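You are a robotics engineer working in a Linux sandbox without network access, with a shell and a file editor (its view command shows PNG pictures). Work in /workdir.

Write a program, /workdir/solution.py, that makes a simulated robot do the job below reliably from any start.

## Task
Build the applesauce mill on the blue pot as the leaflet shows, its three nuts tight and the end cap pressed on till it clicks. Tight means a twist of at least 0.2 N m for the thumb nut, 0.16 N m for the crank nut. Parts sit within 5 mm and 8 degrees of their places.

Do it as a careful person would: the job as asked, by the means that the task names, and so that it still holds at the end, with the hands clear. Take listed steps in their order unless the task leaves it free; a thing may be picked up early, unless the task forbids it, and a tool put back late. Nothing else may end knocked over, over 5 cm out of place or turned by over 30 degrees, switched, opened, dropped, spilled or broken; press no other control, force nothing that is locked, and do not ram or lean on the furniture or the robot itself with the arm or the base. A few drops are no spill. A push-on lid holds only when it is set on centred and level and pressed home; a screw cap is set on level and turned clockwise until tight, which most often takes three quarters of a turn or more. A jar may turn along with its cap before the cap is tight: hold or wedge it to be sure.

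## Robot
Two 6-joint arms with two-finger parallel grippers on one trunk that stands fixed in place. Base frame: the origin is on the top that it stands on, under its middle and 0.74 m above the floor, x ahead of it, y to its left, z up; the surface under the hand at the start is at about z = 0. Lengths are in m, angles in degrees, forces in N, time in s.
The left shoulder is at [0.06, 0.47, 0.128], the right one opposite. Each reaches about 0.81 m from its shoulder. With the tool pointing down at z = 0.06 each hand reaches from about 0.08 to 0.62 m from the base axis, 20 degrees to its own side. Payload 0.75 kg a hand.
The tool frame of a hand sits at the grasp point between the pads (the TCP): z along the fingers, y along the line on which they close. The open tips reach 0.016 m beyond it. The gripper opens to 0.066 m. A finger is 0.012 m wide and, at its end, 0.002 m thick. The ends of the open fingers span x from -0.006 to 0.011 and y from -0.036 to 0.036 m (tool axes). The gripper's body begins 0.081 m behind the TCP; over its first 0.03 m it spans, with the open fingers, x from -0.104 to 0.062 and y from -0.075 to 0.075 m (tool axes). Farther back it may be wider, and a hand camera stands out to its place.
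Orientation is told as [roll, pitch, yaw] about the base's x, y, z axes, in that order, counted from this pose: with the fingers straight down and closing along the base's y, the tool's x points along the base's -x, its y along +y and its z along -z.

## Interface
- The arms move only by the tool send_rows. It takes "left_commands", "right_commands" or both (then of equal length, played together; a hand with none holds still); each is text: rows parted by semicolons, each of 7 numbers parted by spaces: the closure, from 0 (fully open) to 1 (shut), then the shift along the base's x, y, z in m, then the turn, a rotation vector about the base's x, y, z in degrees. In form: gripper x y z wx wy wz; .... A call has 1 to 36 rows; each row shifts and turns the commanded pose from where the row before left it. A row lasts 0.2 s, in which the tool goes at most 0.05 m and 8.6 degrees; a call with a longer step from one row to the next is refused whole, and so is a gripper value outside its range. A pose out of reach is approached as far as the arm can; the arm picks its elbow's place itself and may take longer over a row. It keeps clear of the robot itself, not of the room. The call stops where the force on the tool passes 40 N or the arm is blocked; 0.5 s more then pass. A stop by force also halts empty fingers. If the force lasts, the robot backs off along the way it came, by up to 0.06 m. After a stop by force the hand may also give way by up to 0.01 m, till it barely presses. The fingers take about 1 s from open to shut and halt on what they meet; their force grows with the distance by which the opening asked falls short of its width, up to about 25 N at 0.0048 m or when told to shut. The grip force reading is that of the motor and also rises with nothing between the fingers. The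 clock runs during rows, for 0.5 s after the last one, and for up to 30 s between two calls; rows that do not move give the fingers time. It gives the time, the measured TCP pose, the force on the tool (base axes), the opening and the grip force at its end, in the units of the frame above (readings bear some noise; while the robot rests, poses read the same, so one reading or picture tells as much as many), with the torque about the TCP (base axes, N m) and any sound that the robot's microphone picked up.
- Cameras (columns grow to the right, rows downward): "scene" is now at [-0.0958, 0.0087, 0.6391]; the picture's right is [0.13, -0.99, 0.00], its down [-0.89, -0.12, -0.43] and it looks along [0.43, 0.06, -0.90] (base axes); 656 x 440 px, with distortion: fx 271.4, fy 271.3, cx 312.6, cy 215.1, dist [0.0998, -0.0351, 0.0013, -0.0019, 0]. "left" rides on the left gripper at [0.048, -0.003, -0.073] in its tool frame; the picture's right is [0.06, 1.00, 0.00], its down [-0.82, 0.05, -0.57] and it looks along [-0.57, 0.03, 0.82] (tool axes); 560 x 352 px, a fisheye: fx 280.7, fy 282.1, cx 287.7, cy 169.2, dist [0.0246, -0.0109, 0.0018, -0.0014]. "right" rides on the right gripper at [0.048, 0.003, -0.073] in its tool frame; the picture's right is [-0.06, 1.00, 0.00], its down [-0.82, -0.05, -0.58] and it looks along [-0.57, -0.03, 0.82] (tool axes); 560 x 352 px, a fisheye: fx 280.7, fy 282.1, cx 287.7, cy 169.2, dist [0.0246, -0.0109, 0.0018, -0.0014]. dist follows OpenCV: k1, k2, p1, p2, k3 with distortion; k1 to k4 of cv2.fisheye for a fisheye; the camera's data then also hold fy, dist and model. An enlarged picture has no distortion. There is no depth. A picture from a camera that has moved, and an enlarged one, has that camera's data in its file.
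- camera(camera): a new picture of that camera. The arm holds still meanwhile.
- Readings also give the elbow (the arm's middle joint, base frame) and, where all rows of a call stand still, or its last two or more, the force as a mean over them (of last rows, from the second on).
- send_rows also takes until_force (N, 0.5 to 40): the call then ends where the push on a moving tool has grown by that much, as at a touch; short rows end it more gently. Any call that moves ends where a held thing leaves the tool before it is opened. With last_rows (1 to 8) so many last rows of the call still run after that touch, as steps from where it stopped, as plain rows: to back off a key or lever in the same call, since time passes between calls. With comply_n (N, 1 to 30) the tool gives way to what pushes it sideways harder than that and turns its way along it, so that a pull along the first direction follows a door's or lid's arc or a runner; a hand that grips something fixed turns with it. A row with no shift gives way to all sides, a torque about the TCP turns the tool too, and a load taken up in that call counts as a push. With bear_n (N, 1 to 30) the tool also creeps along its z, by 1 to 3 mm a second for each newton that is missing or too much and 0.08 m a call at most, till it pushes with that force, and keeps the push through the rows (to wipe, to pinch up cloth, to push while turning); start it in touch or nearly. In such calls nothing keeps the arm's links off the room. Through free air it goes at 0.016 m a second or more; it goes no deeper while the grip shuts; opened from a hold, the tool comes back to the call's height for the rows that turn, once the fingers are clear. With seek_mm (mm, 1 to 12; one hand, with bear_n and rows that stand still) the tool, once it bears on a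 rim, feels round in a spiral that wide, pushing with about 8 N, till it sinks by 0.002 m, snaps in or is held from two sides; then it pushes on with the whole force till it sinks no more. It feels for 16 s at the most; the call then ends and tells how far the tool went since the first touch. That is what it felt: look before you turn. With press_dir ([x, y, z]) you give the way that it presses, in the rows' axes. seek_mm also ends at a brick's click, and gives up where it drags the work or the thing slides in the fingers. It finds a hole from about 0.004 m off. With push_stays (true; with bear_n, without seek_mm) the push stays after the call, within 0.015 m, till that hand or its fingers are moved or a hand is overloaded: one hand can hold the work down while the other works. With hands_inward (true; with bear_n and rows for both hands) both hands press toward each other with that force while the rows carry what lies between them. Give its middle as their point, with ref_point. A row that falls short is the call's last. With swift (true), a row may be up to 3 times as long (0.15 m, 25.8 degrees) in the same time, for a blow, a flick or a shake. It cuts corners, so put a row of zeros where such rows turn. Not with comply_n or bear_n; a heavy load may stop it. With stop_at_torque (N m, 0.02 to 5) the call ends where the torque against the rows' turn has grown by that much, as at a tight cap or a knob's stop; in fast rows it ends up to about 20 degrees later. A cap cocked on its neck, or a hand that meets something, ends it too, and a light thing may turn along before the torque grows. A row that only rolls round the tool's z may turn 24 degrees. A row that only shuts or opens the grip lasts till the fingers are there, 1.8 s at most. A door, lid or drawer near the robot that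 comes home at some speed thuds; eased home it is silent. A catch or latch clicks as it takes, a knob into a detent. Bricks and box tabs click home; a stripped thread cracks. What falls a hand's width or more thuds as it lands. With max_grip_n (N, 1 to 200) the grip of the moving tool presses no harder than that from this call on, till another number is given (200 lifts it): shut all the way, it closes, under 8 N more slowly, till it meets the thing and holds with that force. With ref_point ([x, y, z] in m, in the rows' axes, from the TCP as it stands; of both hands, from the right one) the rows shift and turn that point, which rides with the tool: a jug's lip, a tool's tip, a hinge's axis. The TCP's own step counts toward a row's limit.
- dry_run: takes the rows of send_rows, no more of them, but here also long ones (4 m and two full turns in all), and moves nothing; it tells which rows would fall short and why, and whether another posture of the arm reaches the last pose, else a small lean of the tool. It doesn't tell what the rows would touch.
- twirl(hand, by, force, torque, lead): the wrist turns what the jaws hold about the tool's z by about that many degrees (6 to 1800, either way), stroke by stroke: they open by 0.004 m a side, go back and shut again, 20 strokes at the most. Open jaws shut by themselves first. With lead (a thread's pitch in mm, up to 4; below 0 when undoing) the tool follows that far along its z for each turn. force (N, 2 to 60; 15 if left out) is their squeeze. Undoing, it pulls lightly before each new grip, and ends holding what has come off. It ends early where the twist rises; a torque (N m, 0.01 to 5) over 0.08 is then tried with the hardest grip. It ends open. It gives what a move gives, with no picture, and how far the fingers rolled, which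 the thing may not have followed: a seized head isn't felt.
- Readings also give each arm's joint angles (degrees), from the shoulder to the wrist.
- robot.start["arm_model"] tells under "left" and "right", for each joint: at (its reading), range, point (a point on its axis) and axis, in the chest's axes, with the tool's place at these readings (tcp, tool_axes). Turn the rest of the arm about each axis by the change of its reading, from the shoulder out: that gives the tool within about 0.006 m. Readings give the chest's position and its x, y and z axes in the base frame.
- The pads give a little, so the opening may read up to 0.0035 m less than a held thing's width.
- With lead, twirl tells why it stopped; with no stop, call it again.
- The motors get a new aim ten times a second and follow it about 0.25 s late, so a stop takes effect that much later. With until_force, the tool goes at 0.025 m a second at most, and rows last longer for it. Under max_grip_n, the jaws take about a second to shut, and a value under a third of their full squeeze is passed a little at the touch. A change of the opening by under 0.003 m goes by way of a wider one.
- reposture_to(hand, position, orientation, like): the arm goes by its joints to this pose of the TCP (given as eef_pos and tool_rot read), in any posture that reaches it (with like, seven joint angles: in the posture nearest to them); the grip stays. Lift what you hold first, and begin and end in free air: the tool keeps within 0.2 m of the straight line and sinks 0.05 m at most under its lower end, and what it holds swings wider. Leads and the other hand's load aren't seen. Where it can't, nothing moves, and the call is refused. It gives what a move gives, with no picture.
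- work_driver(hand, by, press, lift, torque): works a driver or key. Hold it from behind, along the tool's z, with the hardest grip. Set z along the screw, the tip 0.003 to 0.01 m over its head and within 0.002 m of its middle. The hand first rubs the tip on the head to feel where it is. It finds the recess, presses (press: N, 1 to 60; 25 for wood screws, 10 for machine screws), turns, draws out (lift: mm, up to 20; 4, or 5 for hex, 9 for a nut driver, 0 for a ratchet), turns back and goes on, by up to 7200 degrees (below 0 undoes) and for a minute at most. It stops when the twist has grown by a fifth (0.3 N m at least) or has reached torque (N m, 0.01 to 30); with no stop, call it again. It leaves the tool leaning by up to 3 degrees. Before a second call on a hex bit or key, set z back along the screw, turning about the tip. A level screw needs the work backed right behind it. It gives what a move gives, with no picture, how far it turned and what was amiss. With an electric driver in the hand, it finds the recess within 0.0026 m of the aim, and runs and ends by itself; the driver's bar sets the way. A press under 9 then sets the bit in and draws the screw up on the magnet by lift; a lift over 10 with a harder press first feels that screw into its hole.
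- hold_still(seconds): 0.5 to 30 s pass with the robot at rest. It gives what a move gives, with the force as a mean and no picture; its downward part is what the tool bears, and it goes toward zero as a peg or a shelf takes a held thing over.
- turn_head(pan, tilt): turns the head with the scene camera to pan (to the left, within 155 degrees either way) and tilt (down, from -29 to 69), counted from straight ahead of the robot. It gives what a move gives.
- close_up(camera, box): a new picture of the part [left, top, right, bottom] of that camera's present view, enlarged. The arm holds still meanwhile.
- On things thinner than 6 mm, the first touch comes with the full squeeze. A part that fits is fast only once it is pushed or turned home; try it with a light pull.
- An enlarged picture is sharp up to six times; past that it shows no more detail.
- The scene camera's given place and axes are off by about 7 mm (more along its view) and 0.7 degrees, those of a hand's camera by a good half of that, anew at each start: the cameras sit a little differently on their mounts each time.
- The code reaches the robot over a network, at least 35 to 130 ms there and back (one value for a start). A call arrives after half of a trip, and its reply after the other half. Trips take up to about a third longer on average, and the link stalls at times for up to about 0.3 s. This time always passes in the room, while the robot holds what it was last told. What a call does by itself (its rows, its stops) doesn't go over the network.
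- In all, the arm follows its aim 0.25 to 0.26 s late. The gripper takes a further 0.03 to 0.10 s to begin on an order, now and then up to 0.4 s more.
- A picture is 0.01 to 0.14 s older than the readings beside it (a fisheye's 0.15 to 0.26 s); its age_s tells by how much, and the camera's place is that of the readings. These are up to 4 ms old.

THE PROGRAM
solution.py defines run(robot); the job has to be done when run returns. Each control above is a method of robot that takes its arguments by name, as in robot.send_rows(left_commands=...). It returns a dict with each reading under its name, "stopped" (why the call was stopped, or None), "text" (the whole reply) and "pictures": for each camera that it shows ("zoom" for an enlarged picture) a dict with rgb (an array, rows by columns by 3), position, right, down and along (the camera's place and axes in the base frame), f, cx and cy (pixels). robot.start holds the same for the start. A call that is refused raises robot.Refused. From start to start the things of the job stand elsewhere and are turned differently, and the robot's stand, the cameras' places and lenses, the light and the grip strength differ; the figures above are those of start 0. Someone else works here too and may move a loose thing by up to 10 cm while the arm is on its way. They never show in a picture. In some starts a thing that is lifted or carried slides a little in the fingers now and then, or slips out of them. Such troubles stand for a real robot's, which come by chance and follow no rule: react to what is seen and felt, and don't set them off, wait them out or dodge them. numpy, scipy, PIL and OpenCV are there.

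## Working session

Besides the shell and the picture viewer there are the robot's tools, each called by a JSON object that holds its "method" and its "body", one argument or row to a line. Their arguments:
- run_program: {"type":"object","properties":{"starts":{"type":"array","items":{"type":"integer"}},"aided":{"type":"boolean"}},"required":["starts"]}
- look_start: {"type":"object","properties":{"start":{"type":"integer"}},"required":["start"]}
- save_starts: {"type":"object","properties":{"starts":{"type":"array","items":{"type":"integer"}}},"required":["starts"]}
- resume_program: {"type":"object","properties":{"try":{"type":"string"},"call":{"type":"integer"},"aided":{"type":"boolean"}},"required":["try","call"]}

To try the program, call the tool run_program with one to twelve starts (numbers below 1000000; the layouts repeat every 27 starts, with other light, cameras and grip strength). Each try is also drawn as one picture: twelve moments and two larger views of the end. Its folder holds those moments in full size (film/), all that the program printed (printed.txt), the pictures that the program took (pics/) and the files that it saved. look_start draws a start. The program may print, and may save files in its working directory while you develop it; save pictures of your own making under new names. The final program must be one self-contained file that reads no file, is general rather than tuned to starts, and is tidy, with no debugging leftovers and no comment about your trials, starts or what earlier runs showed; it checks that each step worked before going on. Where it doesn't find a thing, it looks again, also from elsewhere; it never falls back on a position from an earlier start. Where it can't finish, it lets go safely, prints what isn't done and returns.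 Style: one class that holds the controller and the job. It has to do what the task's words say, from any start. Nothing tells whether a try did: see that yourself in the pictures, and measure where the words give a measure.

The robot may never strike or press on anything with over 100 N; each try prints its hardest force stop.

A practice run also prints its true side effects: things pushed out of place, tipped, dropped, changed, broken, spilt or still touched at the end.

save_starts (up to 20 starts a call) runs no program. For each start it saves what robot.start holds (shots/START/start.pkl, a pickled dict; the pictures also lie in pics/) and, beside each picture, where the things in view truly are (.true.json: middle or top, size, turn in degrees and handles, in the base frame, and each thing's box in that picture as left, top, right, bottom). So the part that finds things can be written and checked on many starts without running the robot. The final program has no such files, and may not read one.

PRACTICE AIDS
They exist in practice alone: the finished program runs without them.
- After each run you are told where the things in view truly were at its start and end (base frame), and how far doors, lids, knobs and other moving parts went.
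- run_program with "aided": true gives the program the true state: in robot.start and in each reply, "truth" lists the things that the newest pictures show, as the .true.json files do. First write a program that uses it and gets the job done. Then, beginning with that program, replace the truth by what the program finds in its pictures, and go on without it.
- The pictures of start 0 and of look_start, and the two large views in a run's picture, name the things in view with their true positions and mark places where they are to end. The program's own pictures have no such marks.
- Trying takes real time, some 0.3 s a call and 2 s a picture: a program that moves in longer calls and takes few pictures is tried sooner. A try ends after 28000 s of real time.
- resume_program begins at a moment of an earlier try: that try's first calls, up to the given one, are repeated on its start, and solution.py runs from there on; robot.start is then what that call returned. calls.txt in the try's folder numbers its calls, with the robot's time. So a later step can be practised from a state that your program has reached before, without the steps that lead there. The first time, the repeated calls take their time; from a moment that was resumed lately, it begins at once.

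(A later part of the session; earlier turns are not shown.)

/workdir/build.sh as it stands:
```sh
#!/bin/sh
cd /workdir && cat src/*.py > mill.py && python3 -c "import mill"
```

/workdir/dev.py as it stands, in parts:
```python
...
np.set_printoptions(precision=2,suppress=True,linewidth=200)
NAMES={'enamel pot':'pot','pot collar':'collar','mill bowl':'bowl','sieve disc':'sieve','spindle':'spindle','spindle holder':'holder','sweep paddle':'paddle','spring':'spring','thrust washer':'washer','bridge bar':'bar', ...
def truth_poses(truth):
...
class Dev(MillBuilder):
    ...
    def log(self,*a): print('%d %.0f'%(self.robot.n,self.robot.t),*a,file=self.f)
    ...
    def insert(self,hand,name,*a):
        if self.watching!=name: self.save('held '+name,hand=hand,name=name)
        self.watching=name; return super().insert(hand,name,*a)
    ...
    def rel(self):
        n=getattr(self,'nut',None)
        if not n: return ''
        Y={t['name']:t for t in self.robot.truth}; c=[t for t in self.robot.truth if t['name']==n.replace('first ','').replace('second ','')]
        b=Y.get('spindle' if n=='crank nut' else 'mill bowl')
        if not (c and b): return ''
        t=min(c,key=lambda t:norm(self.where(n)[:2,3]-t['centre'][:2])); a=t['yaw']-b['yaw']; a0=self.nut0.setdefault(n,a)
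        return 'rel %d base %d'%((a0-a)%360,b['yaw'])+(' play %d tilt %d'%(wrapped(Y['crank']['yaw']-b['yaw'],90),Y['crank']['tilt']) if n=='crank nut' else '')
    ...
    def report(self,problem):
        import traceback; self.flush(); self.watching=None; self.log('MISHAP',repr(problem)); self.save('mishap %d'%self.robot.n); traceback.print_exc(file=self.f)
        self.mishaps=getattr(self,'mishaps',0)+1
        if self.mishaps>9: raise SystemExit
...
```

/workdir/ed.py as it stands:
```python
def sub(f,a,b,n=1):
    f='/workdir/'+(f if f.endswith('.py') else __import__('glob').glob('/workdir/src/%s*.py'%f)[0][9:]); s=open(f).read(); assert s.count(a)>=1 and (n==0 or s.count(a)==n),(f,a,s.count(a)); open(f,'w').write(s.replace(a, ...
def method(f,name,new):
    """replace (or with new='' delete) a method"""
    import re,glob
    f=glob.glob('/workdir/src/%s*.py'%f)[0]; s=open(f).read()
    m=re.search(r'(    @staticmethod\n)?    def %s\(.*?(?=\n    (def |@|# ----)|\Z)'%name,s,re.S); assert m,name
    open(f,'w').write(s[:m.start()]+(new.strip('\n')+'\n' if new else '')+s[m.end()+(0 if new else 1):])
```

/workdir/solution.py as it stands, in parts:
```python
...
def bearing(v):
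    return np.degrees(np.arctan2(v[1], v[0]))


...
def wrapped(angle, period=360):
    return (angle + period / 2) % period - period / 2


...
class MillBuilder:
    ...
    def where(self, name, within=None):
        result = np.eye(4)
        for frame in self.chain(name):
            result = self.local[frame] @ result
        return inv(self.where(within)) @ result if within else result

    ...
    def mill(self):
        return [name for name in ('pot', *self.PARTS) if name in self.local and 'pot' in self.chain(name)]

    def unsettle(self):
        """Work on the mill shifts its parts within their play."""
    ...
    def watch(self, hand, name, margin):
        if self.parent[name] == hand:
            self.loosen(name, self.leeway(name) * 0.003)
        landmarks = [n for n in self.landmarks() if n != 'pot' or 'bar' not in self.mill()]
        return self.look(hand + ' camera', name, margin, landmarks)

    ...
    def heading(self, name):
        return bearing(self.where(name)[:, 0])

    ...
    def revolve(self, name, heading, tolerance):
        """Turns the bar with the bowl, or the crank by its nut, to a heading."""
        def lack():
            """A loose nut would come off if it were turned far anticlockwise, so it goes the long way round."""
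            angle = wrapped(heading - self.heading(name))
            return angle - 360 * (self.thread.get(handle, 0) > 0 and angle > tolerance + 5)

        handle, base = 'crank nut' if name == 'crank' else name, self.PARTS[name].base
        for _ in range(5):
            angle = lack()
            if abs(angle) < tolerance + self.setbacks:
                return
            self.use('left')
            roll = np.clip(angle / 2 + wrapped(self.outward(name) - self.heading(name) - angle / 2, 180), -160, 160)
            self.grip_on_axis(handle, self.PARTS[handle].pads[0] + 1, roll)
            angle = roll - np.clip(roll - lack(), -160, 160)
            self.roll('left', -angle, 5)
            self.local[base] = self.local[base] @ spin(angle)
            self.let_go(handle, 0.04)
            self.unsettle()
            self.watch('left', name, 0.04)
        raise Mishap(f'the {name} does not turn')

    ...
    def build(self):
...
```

```bash
cd /workdir; cat src/00_head.py src/30_motion.py
```

```text
"""Builds the applesauce mill on the blue pot, step by step as its leaflet shows.

Every part has a small solid model. The models' outlines are fitted to the edges in the pictures, and one Kalman filter
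joins these fits into the poses of the parts, of the cameras and of the hands, whose joint errors it learns on the way.
Models are given in mm, everything else in m; angles are in degrees unless a name says otherwise.
"""
import itertools
from collections import namedtuple

import cv2
import numpy as np
from numpy.linalg import inv, norm
from scipy.spatial import ConvexHull, KDTree
from scipy.spatial.transform import Rotation

MM = 0.001

# base: the part that it goes on; seat: its place there; entry: the height over the seat where it may first touch;
# period: the turn after which it looks the same, 0 if round; pads: the heights to grip it at; width: its width there.
Part = namedtuple('Part', 'base seat entry period pads width')
Mishap = RuntimeError


def pose(turn=(0, 0, 0), at=(0, 0, 0)):
    """A rigid transform from a rotation vector and a position."""
    result = np.eye(4)
    result[:3, :3] = cv2.Rodrigues(np.radians(np.asarray(turn, float)))[0]
    result[:3, 3] = at
    return result


def shift(x=0.0, y=0.0, z=0.0):
    return pose(at=(x, y, z))


def spin(angle):
    return pose((0, 0, angle))


def twist(x):
    """The transform for a small step of three lengths and three angles in radians."""
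    return pose(np.degrees(x[3:]), x[:3])


def untwist(T):
    return np.r_[T[:3, 3], Rotation.from_matrix(T[:3, :3]).as_rotvec()]


def step_between(a, b):
    """The shift and the turn, both in the base's axes, that lead from pose a to pose b."""
    return np.r_[b[:3, 3] - a[:3, 3], Rotation.from_matrix(b[:3, :3] @ a[:3, :3].T).as_rotvec(degrees=True)]


def stepped(T, step):
    result = pose(step[3:]) @ T
    result[:3, 3] = T[:3, 3] + step[:3]
    return result


def adjoint(T):
    R = T[:3, :3]
    return np.block([[R, np.cross(np.eye(3), T[:3, 3]) @ R], [np.zeros((3, 3)), R]])


def moved(T, points):
    return np.asarray(points) @ T[:3, :3].T + T[:3, 3]


def unit(v):
    return v / (norm(v, axis=-1, keepdims=True) + 1e-12)


def bearing(v):
    return np.degrees(np.arctan2(v[1], v[0]))


def lean(T):
    return np.degrees(np.arccos(np.clip(T[2, 2], -1, 1)))


def wrapped(angle, period=360):
    return (angle + period / 2) % period - period / 2


def spread(mm, degrees):
    """The covariance of a pose from its standard deviations, each one number or three."""
    return np.diag(np.r_[np.ones(3) * mm * MM, np.radians(np.ones(3) * degrees)] ** 2)


def lathe(*profile, x=0):
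    """A turned solid from its (radius, height) corners, listed anticlockwise."""
    return 'lathe', np.array(profile, float) * MM, np.array([x * MM, 0, 0])


def wire(points):
    """Edges without a body."""
    return 'wire', np.array(points, float) * MM, None


def hull(points):
    """A convex body without edges."""
    points = np.array(points, float) * MM
    return 'hull', points, np.unique(ConvexHull(points).equations.round(7), axis=0)


def block(x0, x1, y, z0, z1):
    return hull(list(itertools.product((x0, x1), (-y, y), (z0, z1))))


def ring(radius, z, x=0):
    a = np.linspace(0, 2 * np.pi, 33)
    return wire(np.c_[x + radius * np.cos(a), radius * np.sin(a), z + 0 * a])


def bore(radius, depth, x=0):
    """The edges of a hole through a plate."""
    upper = ring(radius, depth, x)
    return [upper, ('wire', upper[1], (x * MM, radius * MM, depth * MM))]


def oblong(x0, x1, y, z):
    return wire([(x0, -y, z), (x1, -y, z), (x1, y, z), (x0, y, z), (x0, -y, z)])


def box(x0, x1, y, z0, z1):
    posts = [wire([(x, side, z0), (x, side, z1)]) for x in (x0, x1) for side in (-y, y)]
    return [block(x0, x1, y, z0, z1), oblong(x0, x1, y, z0), oblong(x0, x1, y, z1), *posts]


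def pot_handle(s):
    legs = [wire([(s * 78, y, 64), (s * 93, y, 64)]) for y in (-26.9, -19.1, 19.1, 26.9)]
    bow = [wire([(s * x, -16, 64), (s * x, 16, 64)]) for x in (96.2, 104)]
    return [*legs, *bow, block(s * 78, s * 104, 26, 60, 64)]


def bowl_lug(s):
    stud = lathe((0, 80), (2.8, 80), (2.8, 100), (2.2, 101), (0, 101), x=s * 90)
    edge = wire([(s * 78, -16, 80), (s * 104, -16, 80), (s * 104, 16, 80), (s * 78, 16, 80)])
    return [block(s * 77, s * 104, 16, 76.5, 80), block(s * 77, s * 81, 16, 79, 80.6), edge, stud]


def paddle_blade(s):
    a = np.radians(np.r_[0, np.linspace(0, 90, 13), 90])
    r = np.r_[14.3, [45.2] * 13, 14.3]
    edge = np.c_[s * r * np.cos(a), s * r * np.sin(a), 2.9 + 16.8 * a / a[-1]]
    slices = [np.vstack([edge[i:i + 4], edge[[i, i + 3]] * (0.3, 0.3, 1)]) for i in (1, 4, 7, 10)]
    return [wire(edge), *[hull(np.vstack([p - (0, 0, 0.8), p - (0, 0, 2.5)])) for p in slices]]


def board():
    return [wire([(0, 210, 2), (153, 210, 265), (153, -210, 265), (0, -210, 2), (0, 210, 2)]),
            hull([(x, y, z) for x, z in ((1, 0), (154, 265), (193, 0)) for y in (-209, 209)])]


def arm_base():
    """The foot of an arm. Parts may lie partly under its plate, which therefore only screens the view."""
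    angles = np.radians(np.arange(22.5, 360, 45))
    plate = hull([(112 * np.cos(a), 112 * np.sin(a), z) for a in angles for z in (0, 8.5)])
    return [lathe((0, 0), (92, 0), (92, 5), (76, 6), (72, 75), (48, 76), (48, 150), (0, 150)), ('screen', *plate[1:])]


def finger(s, opening):
    def placed(points):
        return [(x, s * (opening / MM / 2 + y), z) for x, y, z in points]

    edge = [(16.6, 20, -25), (8.6, 1.6, 16), (8.6, -0.1, 16), (-1.4, -0.1, 16), (-20, 5.1, -35)]
    tip = edge + [(-1.4, 1.6, 16), (-17, 20, -25), (18.5, 5.1, -35)]
    root = [(x, y, z) for x in (-21, 20) for y, z in ((5, -35), (21, -25), (33, -38), (33, -81), (8, -81))]
    return [wire(placed(edge)), hull(placed(tip)), hull(placed(root))]


class MillBuilder:
    """The controller and the job."""

    SHAPES = {
        'pot': [lathe((0, 0), (74, 0), (77, 3.2), (77, 79.7), (73.5, 79.7), (0, 5)),
                *pot_handle(1), *pot_handle(-1)],
        'collar': [lathe((53.7, 0), (71, 0), (71, 6.3), (82.1, 6.3), (82.1, 17.8), (53.7, 17.8))],
        'bowl': [lathe((41.1, 0), (53.4, 0), (53.4, 18), (60, 18), (60, 20.2), (54.8, 20.2), (78, 77), (79.3, 77),
                       (79.3, 80), (75, 80), (49.3, 13), (49.3, 4), (41.1, 4)), *bowl_lug(1), *bowl_lug(-1)],
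        'sieve': [lathe((0, 0), (47.5, 0), (47.5, 2.4), (9.9, 2.4), (9.9, 21.7), (6.1, 21.7), (4.4, 19.6), (4.4, 4),
                        (0, 4))],
        'holder': box(-28, 28, 28, 0, 20),
        'finished mill': [lathe((0, 0), (100, 0), (100, 175), (0, 200))],
        'left base': arm_base(),
        'right base': arm_base(),
        'mast': [lathe((0, 0), (55, 0), (55, 45), (42, 45), (42, 95), (0, 95)),
                 hull([(x - 0.25 * z, y, 95 + z) for x in (-18, 18) for y in (-18, 18) for z in (0, 480)])],
        'leaflet': board(),
        'other leaflet': board(),
        'spindle': [lathe((0, 0), (2.5, 0), (4, 1.5), (4, 15), (0, 15)), *box(-5.5, 5.5, 5.5, 15, 35.8),
                    lathe((0, 36), (5, 36), (5, 89.3), (0, 89.3)), *box(-3.4, 3.4, 3.4, 89.3, 96.3),
                    lathe((0, 97.3), (2.8, 97.3), (2.8, 107.8), (1.9, 109), (0, 109))],
        'paddle': [lathe((0, 0), (14.3, 0), (14.3, 39.9), (0, 39.9)), oblong(-6, 6, 6, 40.01), *paddle_blade(1),
                   *paddle_blade(-1)],
        'spring': [lathe((6.9, 1), (8.55, 1), (8.55, 21.8), (6.9, 21.8))],
        'washer': [lathe((5.7, 0), (13, 0), (13, 6.5), (12.5, 7), (6.4, 7), (5.7, 6))],
        'bar': [*box(-104, 104, 16, 0, 10), *bore(3.6, 10, 90), *bore(3.6, 10, -90), *bore(8.3, 10)],
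        'first thumb nut': [lathe((3.3, 0), (12.4, 0), (12.15, 14), (3.3, 14))],
        'second thumb nut': [lathe((3.3, 0), (12.4, 0), (12.15, 14), (3.3, 14))],
        'bush': [lathe((5.3, 0), (7.9, 0), (7.9, 9.5), (13, 9.5), (13, 17.5), (12.6, 18), (6.1, 18), (5.3, 17.2))],
        'crank': [lathe((0, 0), (11, 0), (11, 9.1), (0, 9.1)), oblong(-3.7, 3.7, 3.7, 9.11), block(8, 53, 7.7, 0, 9.2),
                  *[wire([(8, y, z), (52, y, z)]) for y in (-7.7, 7.7) for z in (0, 9.1)],
                  lathe((0, 0), (11, 0), (11, 8.8), (4, 8.8), (4, 47.9), (2, 50), (0, 50), x=60)],
        'crank nut': [lathe((3.2, 0), (13.2, 0), (13.1, 15), (3.2, 15))],
        'grip': [lathe((4.6, 0), (11.3, 0), (11.3, 8.8), (13.5, 19.8), (13.5, 28), (11, 31), (5.4, 31), (4.6, 30.3))],
        'cap': [lathe((0, 0), (9, 0), (9, 12.9), (6, 15.1), (4, 15.8), (0, 16))],
    }
    # The leaflet's steps, in their order.
    PARTS = {
        'collar': Part('pot', (0, 0, 73.5), 6, 0, (12,), 28.6),
        'bowl': Part('collar', (0, 0, 0), 18, 180, (55,), 3),
        'sieve': Part('bowl', (0, 0, 4), 10, 0, (11,), 19.8),
        'spindle': Part('sieve', (0, 0, 6), 16, 90, (72, 84), 10),
        'paddle': Part('spindle', (0, 0, -2), 111, 180, (30,), 28.6),
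        'spring': Part('spindle', (0, 0, 38), 71, 0, (13,), 18),
        'washer': Part('spindle', (0, 0, 61), 48, 0, (5,), 26),
        'bar': Part('bowl', (0, 0, 80), 39, 180, (5.5,), 32),
        'first thumb nut': Part('bowl', (90, 0, 90), 11, 0, (7,), 24.5),
        'second thumb nut': Part('bowl', (-90, 0, 90), 11, 0, (7,), 24.5),
        'bush': Part('spindle', (0, 0, 70.5), 39, 0, (15,), 26),
        'crank': Part('spindle', (0, 0, 89), 20, 360, (5.5,), 15.6),
        'crank nut': Part('spindle', (0, 0, 98.6), 11, 0, (8,), 26.2),
        'grip': Part('crank', (60, 0, 9), 41, 0, (23,), 27),
        'cap': Part('crank', (60, 0, 41), 9, 0, (7,), 18),
    }
    TORQUES = {'first thumb nut': 0.2, 'second thumb nut': 0.2, 'crank nut': 0.16}
    # The crank nut needs more to spare, since it also rubs on the crank.
    SPARE_TORQUES = {'first thumb nut': 0.07, 'second thumb nut': 0.07, 'crank nut': 0.14}
    # The turn back that brings the spindle's square to the middle of its play in the crank after tightening.
    CRANK_PLAY = 14
    # How far the tightening of the crank nut drags the bowl round, clockwise.
    BOWL_DRAG = 2
    # A nut starts so many mm, and as many turns, above its seat.
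    THREAD = 6
    # The leans with which a part that has fallen over comes to rest.
    TOPPLED = {'spindle': (90, 102, 107), 'spring': (90,), 'first thumb nut': (90,), 'second thumb nut': (90,),
               'bush': (62, 90, 180), 'crank': (92, -92), 'crank nut': (90,), 'grip': (84,), 'cap': (90,)}
    # What is looked for, the plainest things first.
    SOUGHT = ('leaflet', 'other leaflet', 'bowl', 'pot', 'collar', 'sieve', 'bar', 'paddle', 'holder',
              'first thumb nut', 'second thumb nut', 'washer', 'bush', 'crank nut', 'grip', 'cap', 'crank', 'spring')
    # Log lightness against the picture, log red over green and log blue over green; then how much each may vary.
    COLOURS = {
        ('paddle', 'first thumb nut', 'second thumb nut', 'cap'): ((-0.3, 0.85, -0.08), (0.6, 0.25, 0.15)),
        ('washer',): ((-0.5, 0.24, -0.9), (0.7, 0.15, 0.25)),
        ('collar', 'bar', 'crank nut'): ((-0.65, -0.06, 0.08), (0.45, 0.12, 0.15)),
        ('bush', 'leaflet', 'other leaflet'): ((0.55, 0, 0), (0.35, 0.12, 0.15)),
        ('grip', 'holder'): ((0, 0.22, -0.28), (0.5, 0.18, 0.24)),
        ('pot', 'bowl', 'sieve', 'spindle', 'spring', 'crank'): ((0, 0.05, -0.05), (0.5, 0.15, 0.2)),
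    }
    # The gripper's rail, its camera, its motor and the housing on its far side.
    GRIPPER = [block(-24, 22, 76, -112, -81), block(42, 64, 11, -92, -72), block(-28, 28, 28, -225, -112),
               block(-106, -24, 24, -145, -90)]
    HANDS = ('left', 'right')
    UPPER_ARM, FOREARM, WRIST = 0.30594, 0.3, 0.1997
    JOINT_RANGE = np.array([(-165, 165), (-45, 76), (14, 160), (-150, 150), (15, 123), (-168, 168)])
    JOINT_STOPS = JOINT_RANGE[:, 1] + (8, 4, 5, 20, 2, 6)
    JOINT_ERRORS = (1.5, 1.5, 1.5, 2.5, 1.5, 2.5, 0.5, 0.5, 0.5)
    WIDEST = 0.066
    DOWN = pose((0, 180, 0))
    PAD = np.array([0.002, 0, 0.012])
    TILTS = (0, 15, 30, 45, 60, -15, -30, -40)
    TABLE = np.array([(-0.03, -0.58), (0.74, 0.62)])
    MAP, CELL, MAP_CORNER = (330, 500), 0.004, np.array([-0.4, -1.0])

    def __init__(self, robot):
        start = robot.start
        self.robot, self.random = robot, np.random.default_rng(0)
        self.parent, self.local, self.slot, self.errors, self.cov = {}, {}, {}, {}, np.zeros((0, 0))
        self.lens = {word + ' camera': picture for word, picture in start['pictures'].items()}
        self.shoulder = {h: np.add(start['chest position'], start['arm_model'][h]['point'][1]) for h in self.HANDS}
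        self.read = {h: self.reading(start, h) for h in self.HANDS}
        self.aim = {h: self.posture(h, self.read[h]) for h in self.HANDS}
        self.droop = {h: np.zeros(6) for h in self.HANDS}
        self.closure = {h: 0.0 for h in self.HANDS}
        self.opening = {h: start[h + '_opening'] for h in self.HANDS}
        self.joints = {h: start[h + '_joint angles'] for h in self.HANDS}
        self.given_mount = {h: inv(self.read[h]) @ self.given_pose(start['pictures'][h]) for h in self.HANDS}
        self.skins = {name: self.skin(shape, 0.003) for name, shape in self.SHAPES.items()}
        self.body = self.skin(self.GRIPPER, 0.012)
        self.finger = self.skin(finger(1, 0), 0.006)
        self.unknown, self.wall = np.zeros(self.MAP, np.float32), np.inf
        self.first_tiles, self.tiles, self.home = [], [], {}
        self.origin, self.grasp, self.misses, self.bumps, self.setbacks = {}, {}, [], [], 0
        self.thread, self.clicked = dict.fromkeys(self.TORQUES, self.THREAD), False
        self.add_frame('mast', None, np.eye(4), spread(0, 0))
        for hand in self.HANDS:
            self.add_frame(hand + ' base', None, shift(*self.shoulder[hand][:2]), spread(0, 0))
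            self.errors[hand + ' arm'] = np.zeros(9)
            self.add_frame(hand + ' arm', None, self.read[hand], np.diag(np.radians(self.JOINT_ERRORS) ** 2))
            self.add_frame(hand, hand + ' arm', np.eye(4), spread(0.8, 0.2))
            self.add_frame(hand + ' camera', hand, self.given_mount[hand], spread(5, 0.4))


    # ---- Motion ----

    @staticmethod
    def reading(reply, hand):
        turn = Rotation.from_euler('xyz', reply[hand + '_tool_rot'], degrees=True).as_rotvec(degrees=True)
        return pose(turn, reply[hand + '_eef_pos']) @ pose((0, 180, 0))

    def note(self, reply):
        for hand in self.HANDS:
            self.track(hand, self.reading(reply, hand))
            self.opening[hand], self.joints[hand] = reply[hand + '_opening'], reply[hand + '_joint angles']
        heard = str(reply.get('heard'))
        self.clicked = (self.clicked or 'snap' in heard or 'click' in heard) and 'pop' not in heard
        return reply

    def reset_aim(self, hand):
        """Gives the arm its aim outright, so that it is known exactly; rows only ever change it."""
        tool = self.links(hand, self.aim[hand])[3]
        turn = Rotation.from_matrix((tool @ self.DOWN)[:3, :3]).as_euler('xyz', degrees=True)
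        self.note(self.robot.reposture_to(hand=hand, position=tool[:3, 3].tolist(), orientation=turn.tolist(),
                                          like=self.joints[hand]))

    def slack(self, posture):
        """How far each joint's aim has to lead against gravity, and how much farther till friction lets it follow."""
        reach = np.sin(np.radians(np.cumsum(posture[[1, 2, 4]]))) @ (self.UPPER_ARM, self.FOREARM, self.WRIST / 3)
        return (np.array([0, 0.28 - 3.4 * reach, -0.4, 0, 0, 0]),
                np.array([0.16, 0.25 + 1.6 * reach, 0.4, 0.12, 0.15, 0.1]))

    def lead(self, hand):
        """How far each joint's aim is ahead of the joint; beyond the joint's play, this tells of a contact."""
        posture = self.posture(hand, self.read[hand])
        return self.aim[hand] - self.droop[hand] - self.slack(posture)[0] - posture

    def relax(self, hand):
        self.send(hand, [self.aim[hand] - self.lead(hand)], rest=1)

    @staticmethod
    def row(closure, step):
        return ' '.join(f'{v:.5f}' for v in (closure, *step))

    def send(self, hand, aims, rest=2):
        """Leads the arm's aim through these postures, in rows of a permitted length."""
        steps = []
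        for a, b in zip([self.aim[hand], *aims], aims):
            for count in itertools.count(1):
                tools = [self.links(hand, posture)[3] for posture in np.linspace(a, b, count + 1)]
                pieces = [step_between(*pair) for pair in zip(tools, tools[1:])]
                if all(norm(piece[:3]) < 0.045 and norm(piece[3:]) < 8.4 for piece in pieces):
                    break
            steps += pieces
            self.aim[hand] = b
        return self.play(hand, steps + [np.zeros(6)] * rest)

    def roll(self, hand, angle, pace):
        """Turns the last joint alone, clockwise as seen from the wrist. Gives the torque against that."""
        count, axis = int(abs(angle) / pace) + 1, self.links(hand, self.aim[hand])[3][:3, 2]
        self.aim[hand] = self.aim[hand] + (0, 0, 0, 0, 0, angle)
        reply = self.play(hand, [np.r_[0, 0, 0, axis * angle / count]] * count)
        return -self.read[hand][:3, 2] @ reply[hand + '_ft_torque']

    def play(self, hand, steps):
        rows = [self.row(self.closure[hand], step) for step in steps]
        for first in range(0, len(rows), 36):
            reply = self.note(self.robot.send_rows(**{hand + '_commands': ';'.join(rows[first:first + 36])}))
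            if reply['stopped']:
                if 'force' in reply['stopped'] or 'blocked' in reply['stopped']:
                    self.bumps.append(self.where(hand))
                raise Mishap(f"the {hand} arm was stopped: {reply['stopped']}")
        return reply

    def follow(self, hand, tools, free=True, rest=2):
        """Takes the hand through these true poses, leading each joint by its play. Free moves teach the droop."""
        last, lead, aims = self.posture(hand, self.read[hand]), self.lead(hand), []
        for tool in tools:
            posture = np.minimum(self.posture(hand, self.as_read(hand, tool)), self.JOINT_STOPS)
            sag, play = self.slack(posture)
            lead = np.clip(lead + 4 * (posture - last), -play, play)
            aims.append(posture + self.droop[hand] + sag + lead)
            last = posture
        reply = self.send(hand, aims, rest)
        lead, play = self.lead(hand), self.slack(last)[1]
        if abs(lead).max() > 9:
            raise Mishap(f'the {hand} arm falls short of its goal')
        if free:
            self.droop[hand] += lead - np.clip(lead, -play, play)
        return reply
```

```bash
cd /workdir; cat > /tmp/e.py <<'E'
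import sys; sys.path.insert(0,'/workdir')
from ed import *
sub('60','''            angle = roll - np.clip(roll - lack(), -160, 160)
''','''            # The closing fingers may turn what they grip.
            self.unsettle()
            self.watch('left', name, 0.04)
            angle = roll - np.clip(roll - lack(), -160, 160)
''')
E
python3 /tmp/e.py; ./build.sh; cat > play.py <<'E'
import sys; sys.path.insert(0,'/workdir')
from dev import *
class P(Dev):
    def note(self,reply):
        r=super().note(reply); Y={t['name']:t for t in self.robot.truth}
        if 'crank' in self.mill() and all(n in Y for n in('crank','spindle','sweep paddle')):
            s=Y['spindle']['yaw']; p=(wrapped(Y['crank']['yaw']-s,90),wrapped(Y['sweep paddle']['yaw']-s,90))
            if abs(np.subtract(p,getattr(self,'lastp',(99,99)))).max()>1.5:
                self.lastp=p; self.log('PLAY crank %d paddle %d spindle %d tilt %d'%(*p,s,Y['crank']['tilt']),'est %.1f'%wrapped(self.heading('crank')-self.heading('paddle'),90),[f.name for f in __import__('traceback').extract_stack()][-7:-2])
        return r
    def roll(self,hand,angle,pace):
        if angle!=-self.CRANK_PLAY: return super().roll(hand,angle,pace)
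        self.log('BACK')
        for i in range(8):
            if i: super().roll(hand,-2,pace)
            self.unsettle(); self.watch('left','crank',0.04)
            self.log('BK',i*2,'crank in hand %.1f'%bearing(self.where('crank','left')[:,0]),'crank %.1f paddle %.1f'%(self.heading('crank'),self.heading('paddle')),'j6 %.1f'%self.joints['left'][-1],self.rel(),'right',self.read['right'][:2,3]*1e3,self.opening['right'])
def run(robot):
    P(robot).build()
E
cp play.py solution.py
```

```text
(no output)
```

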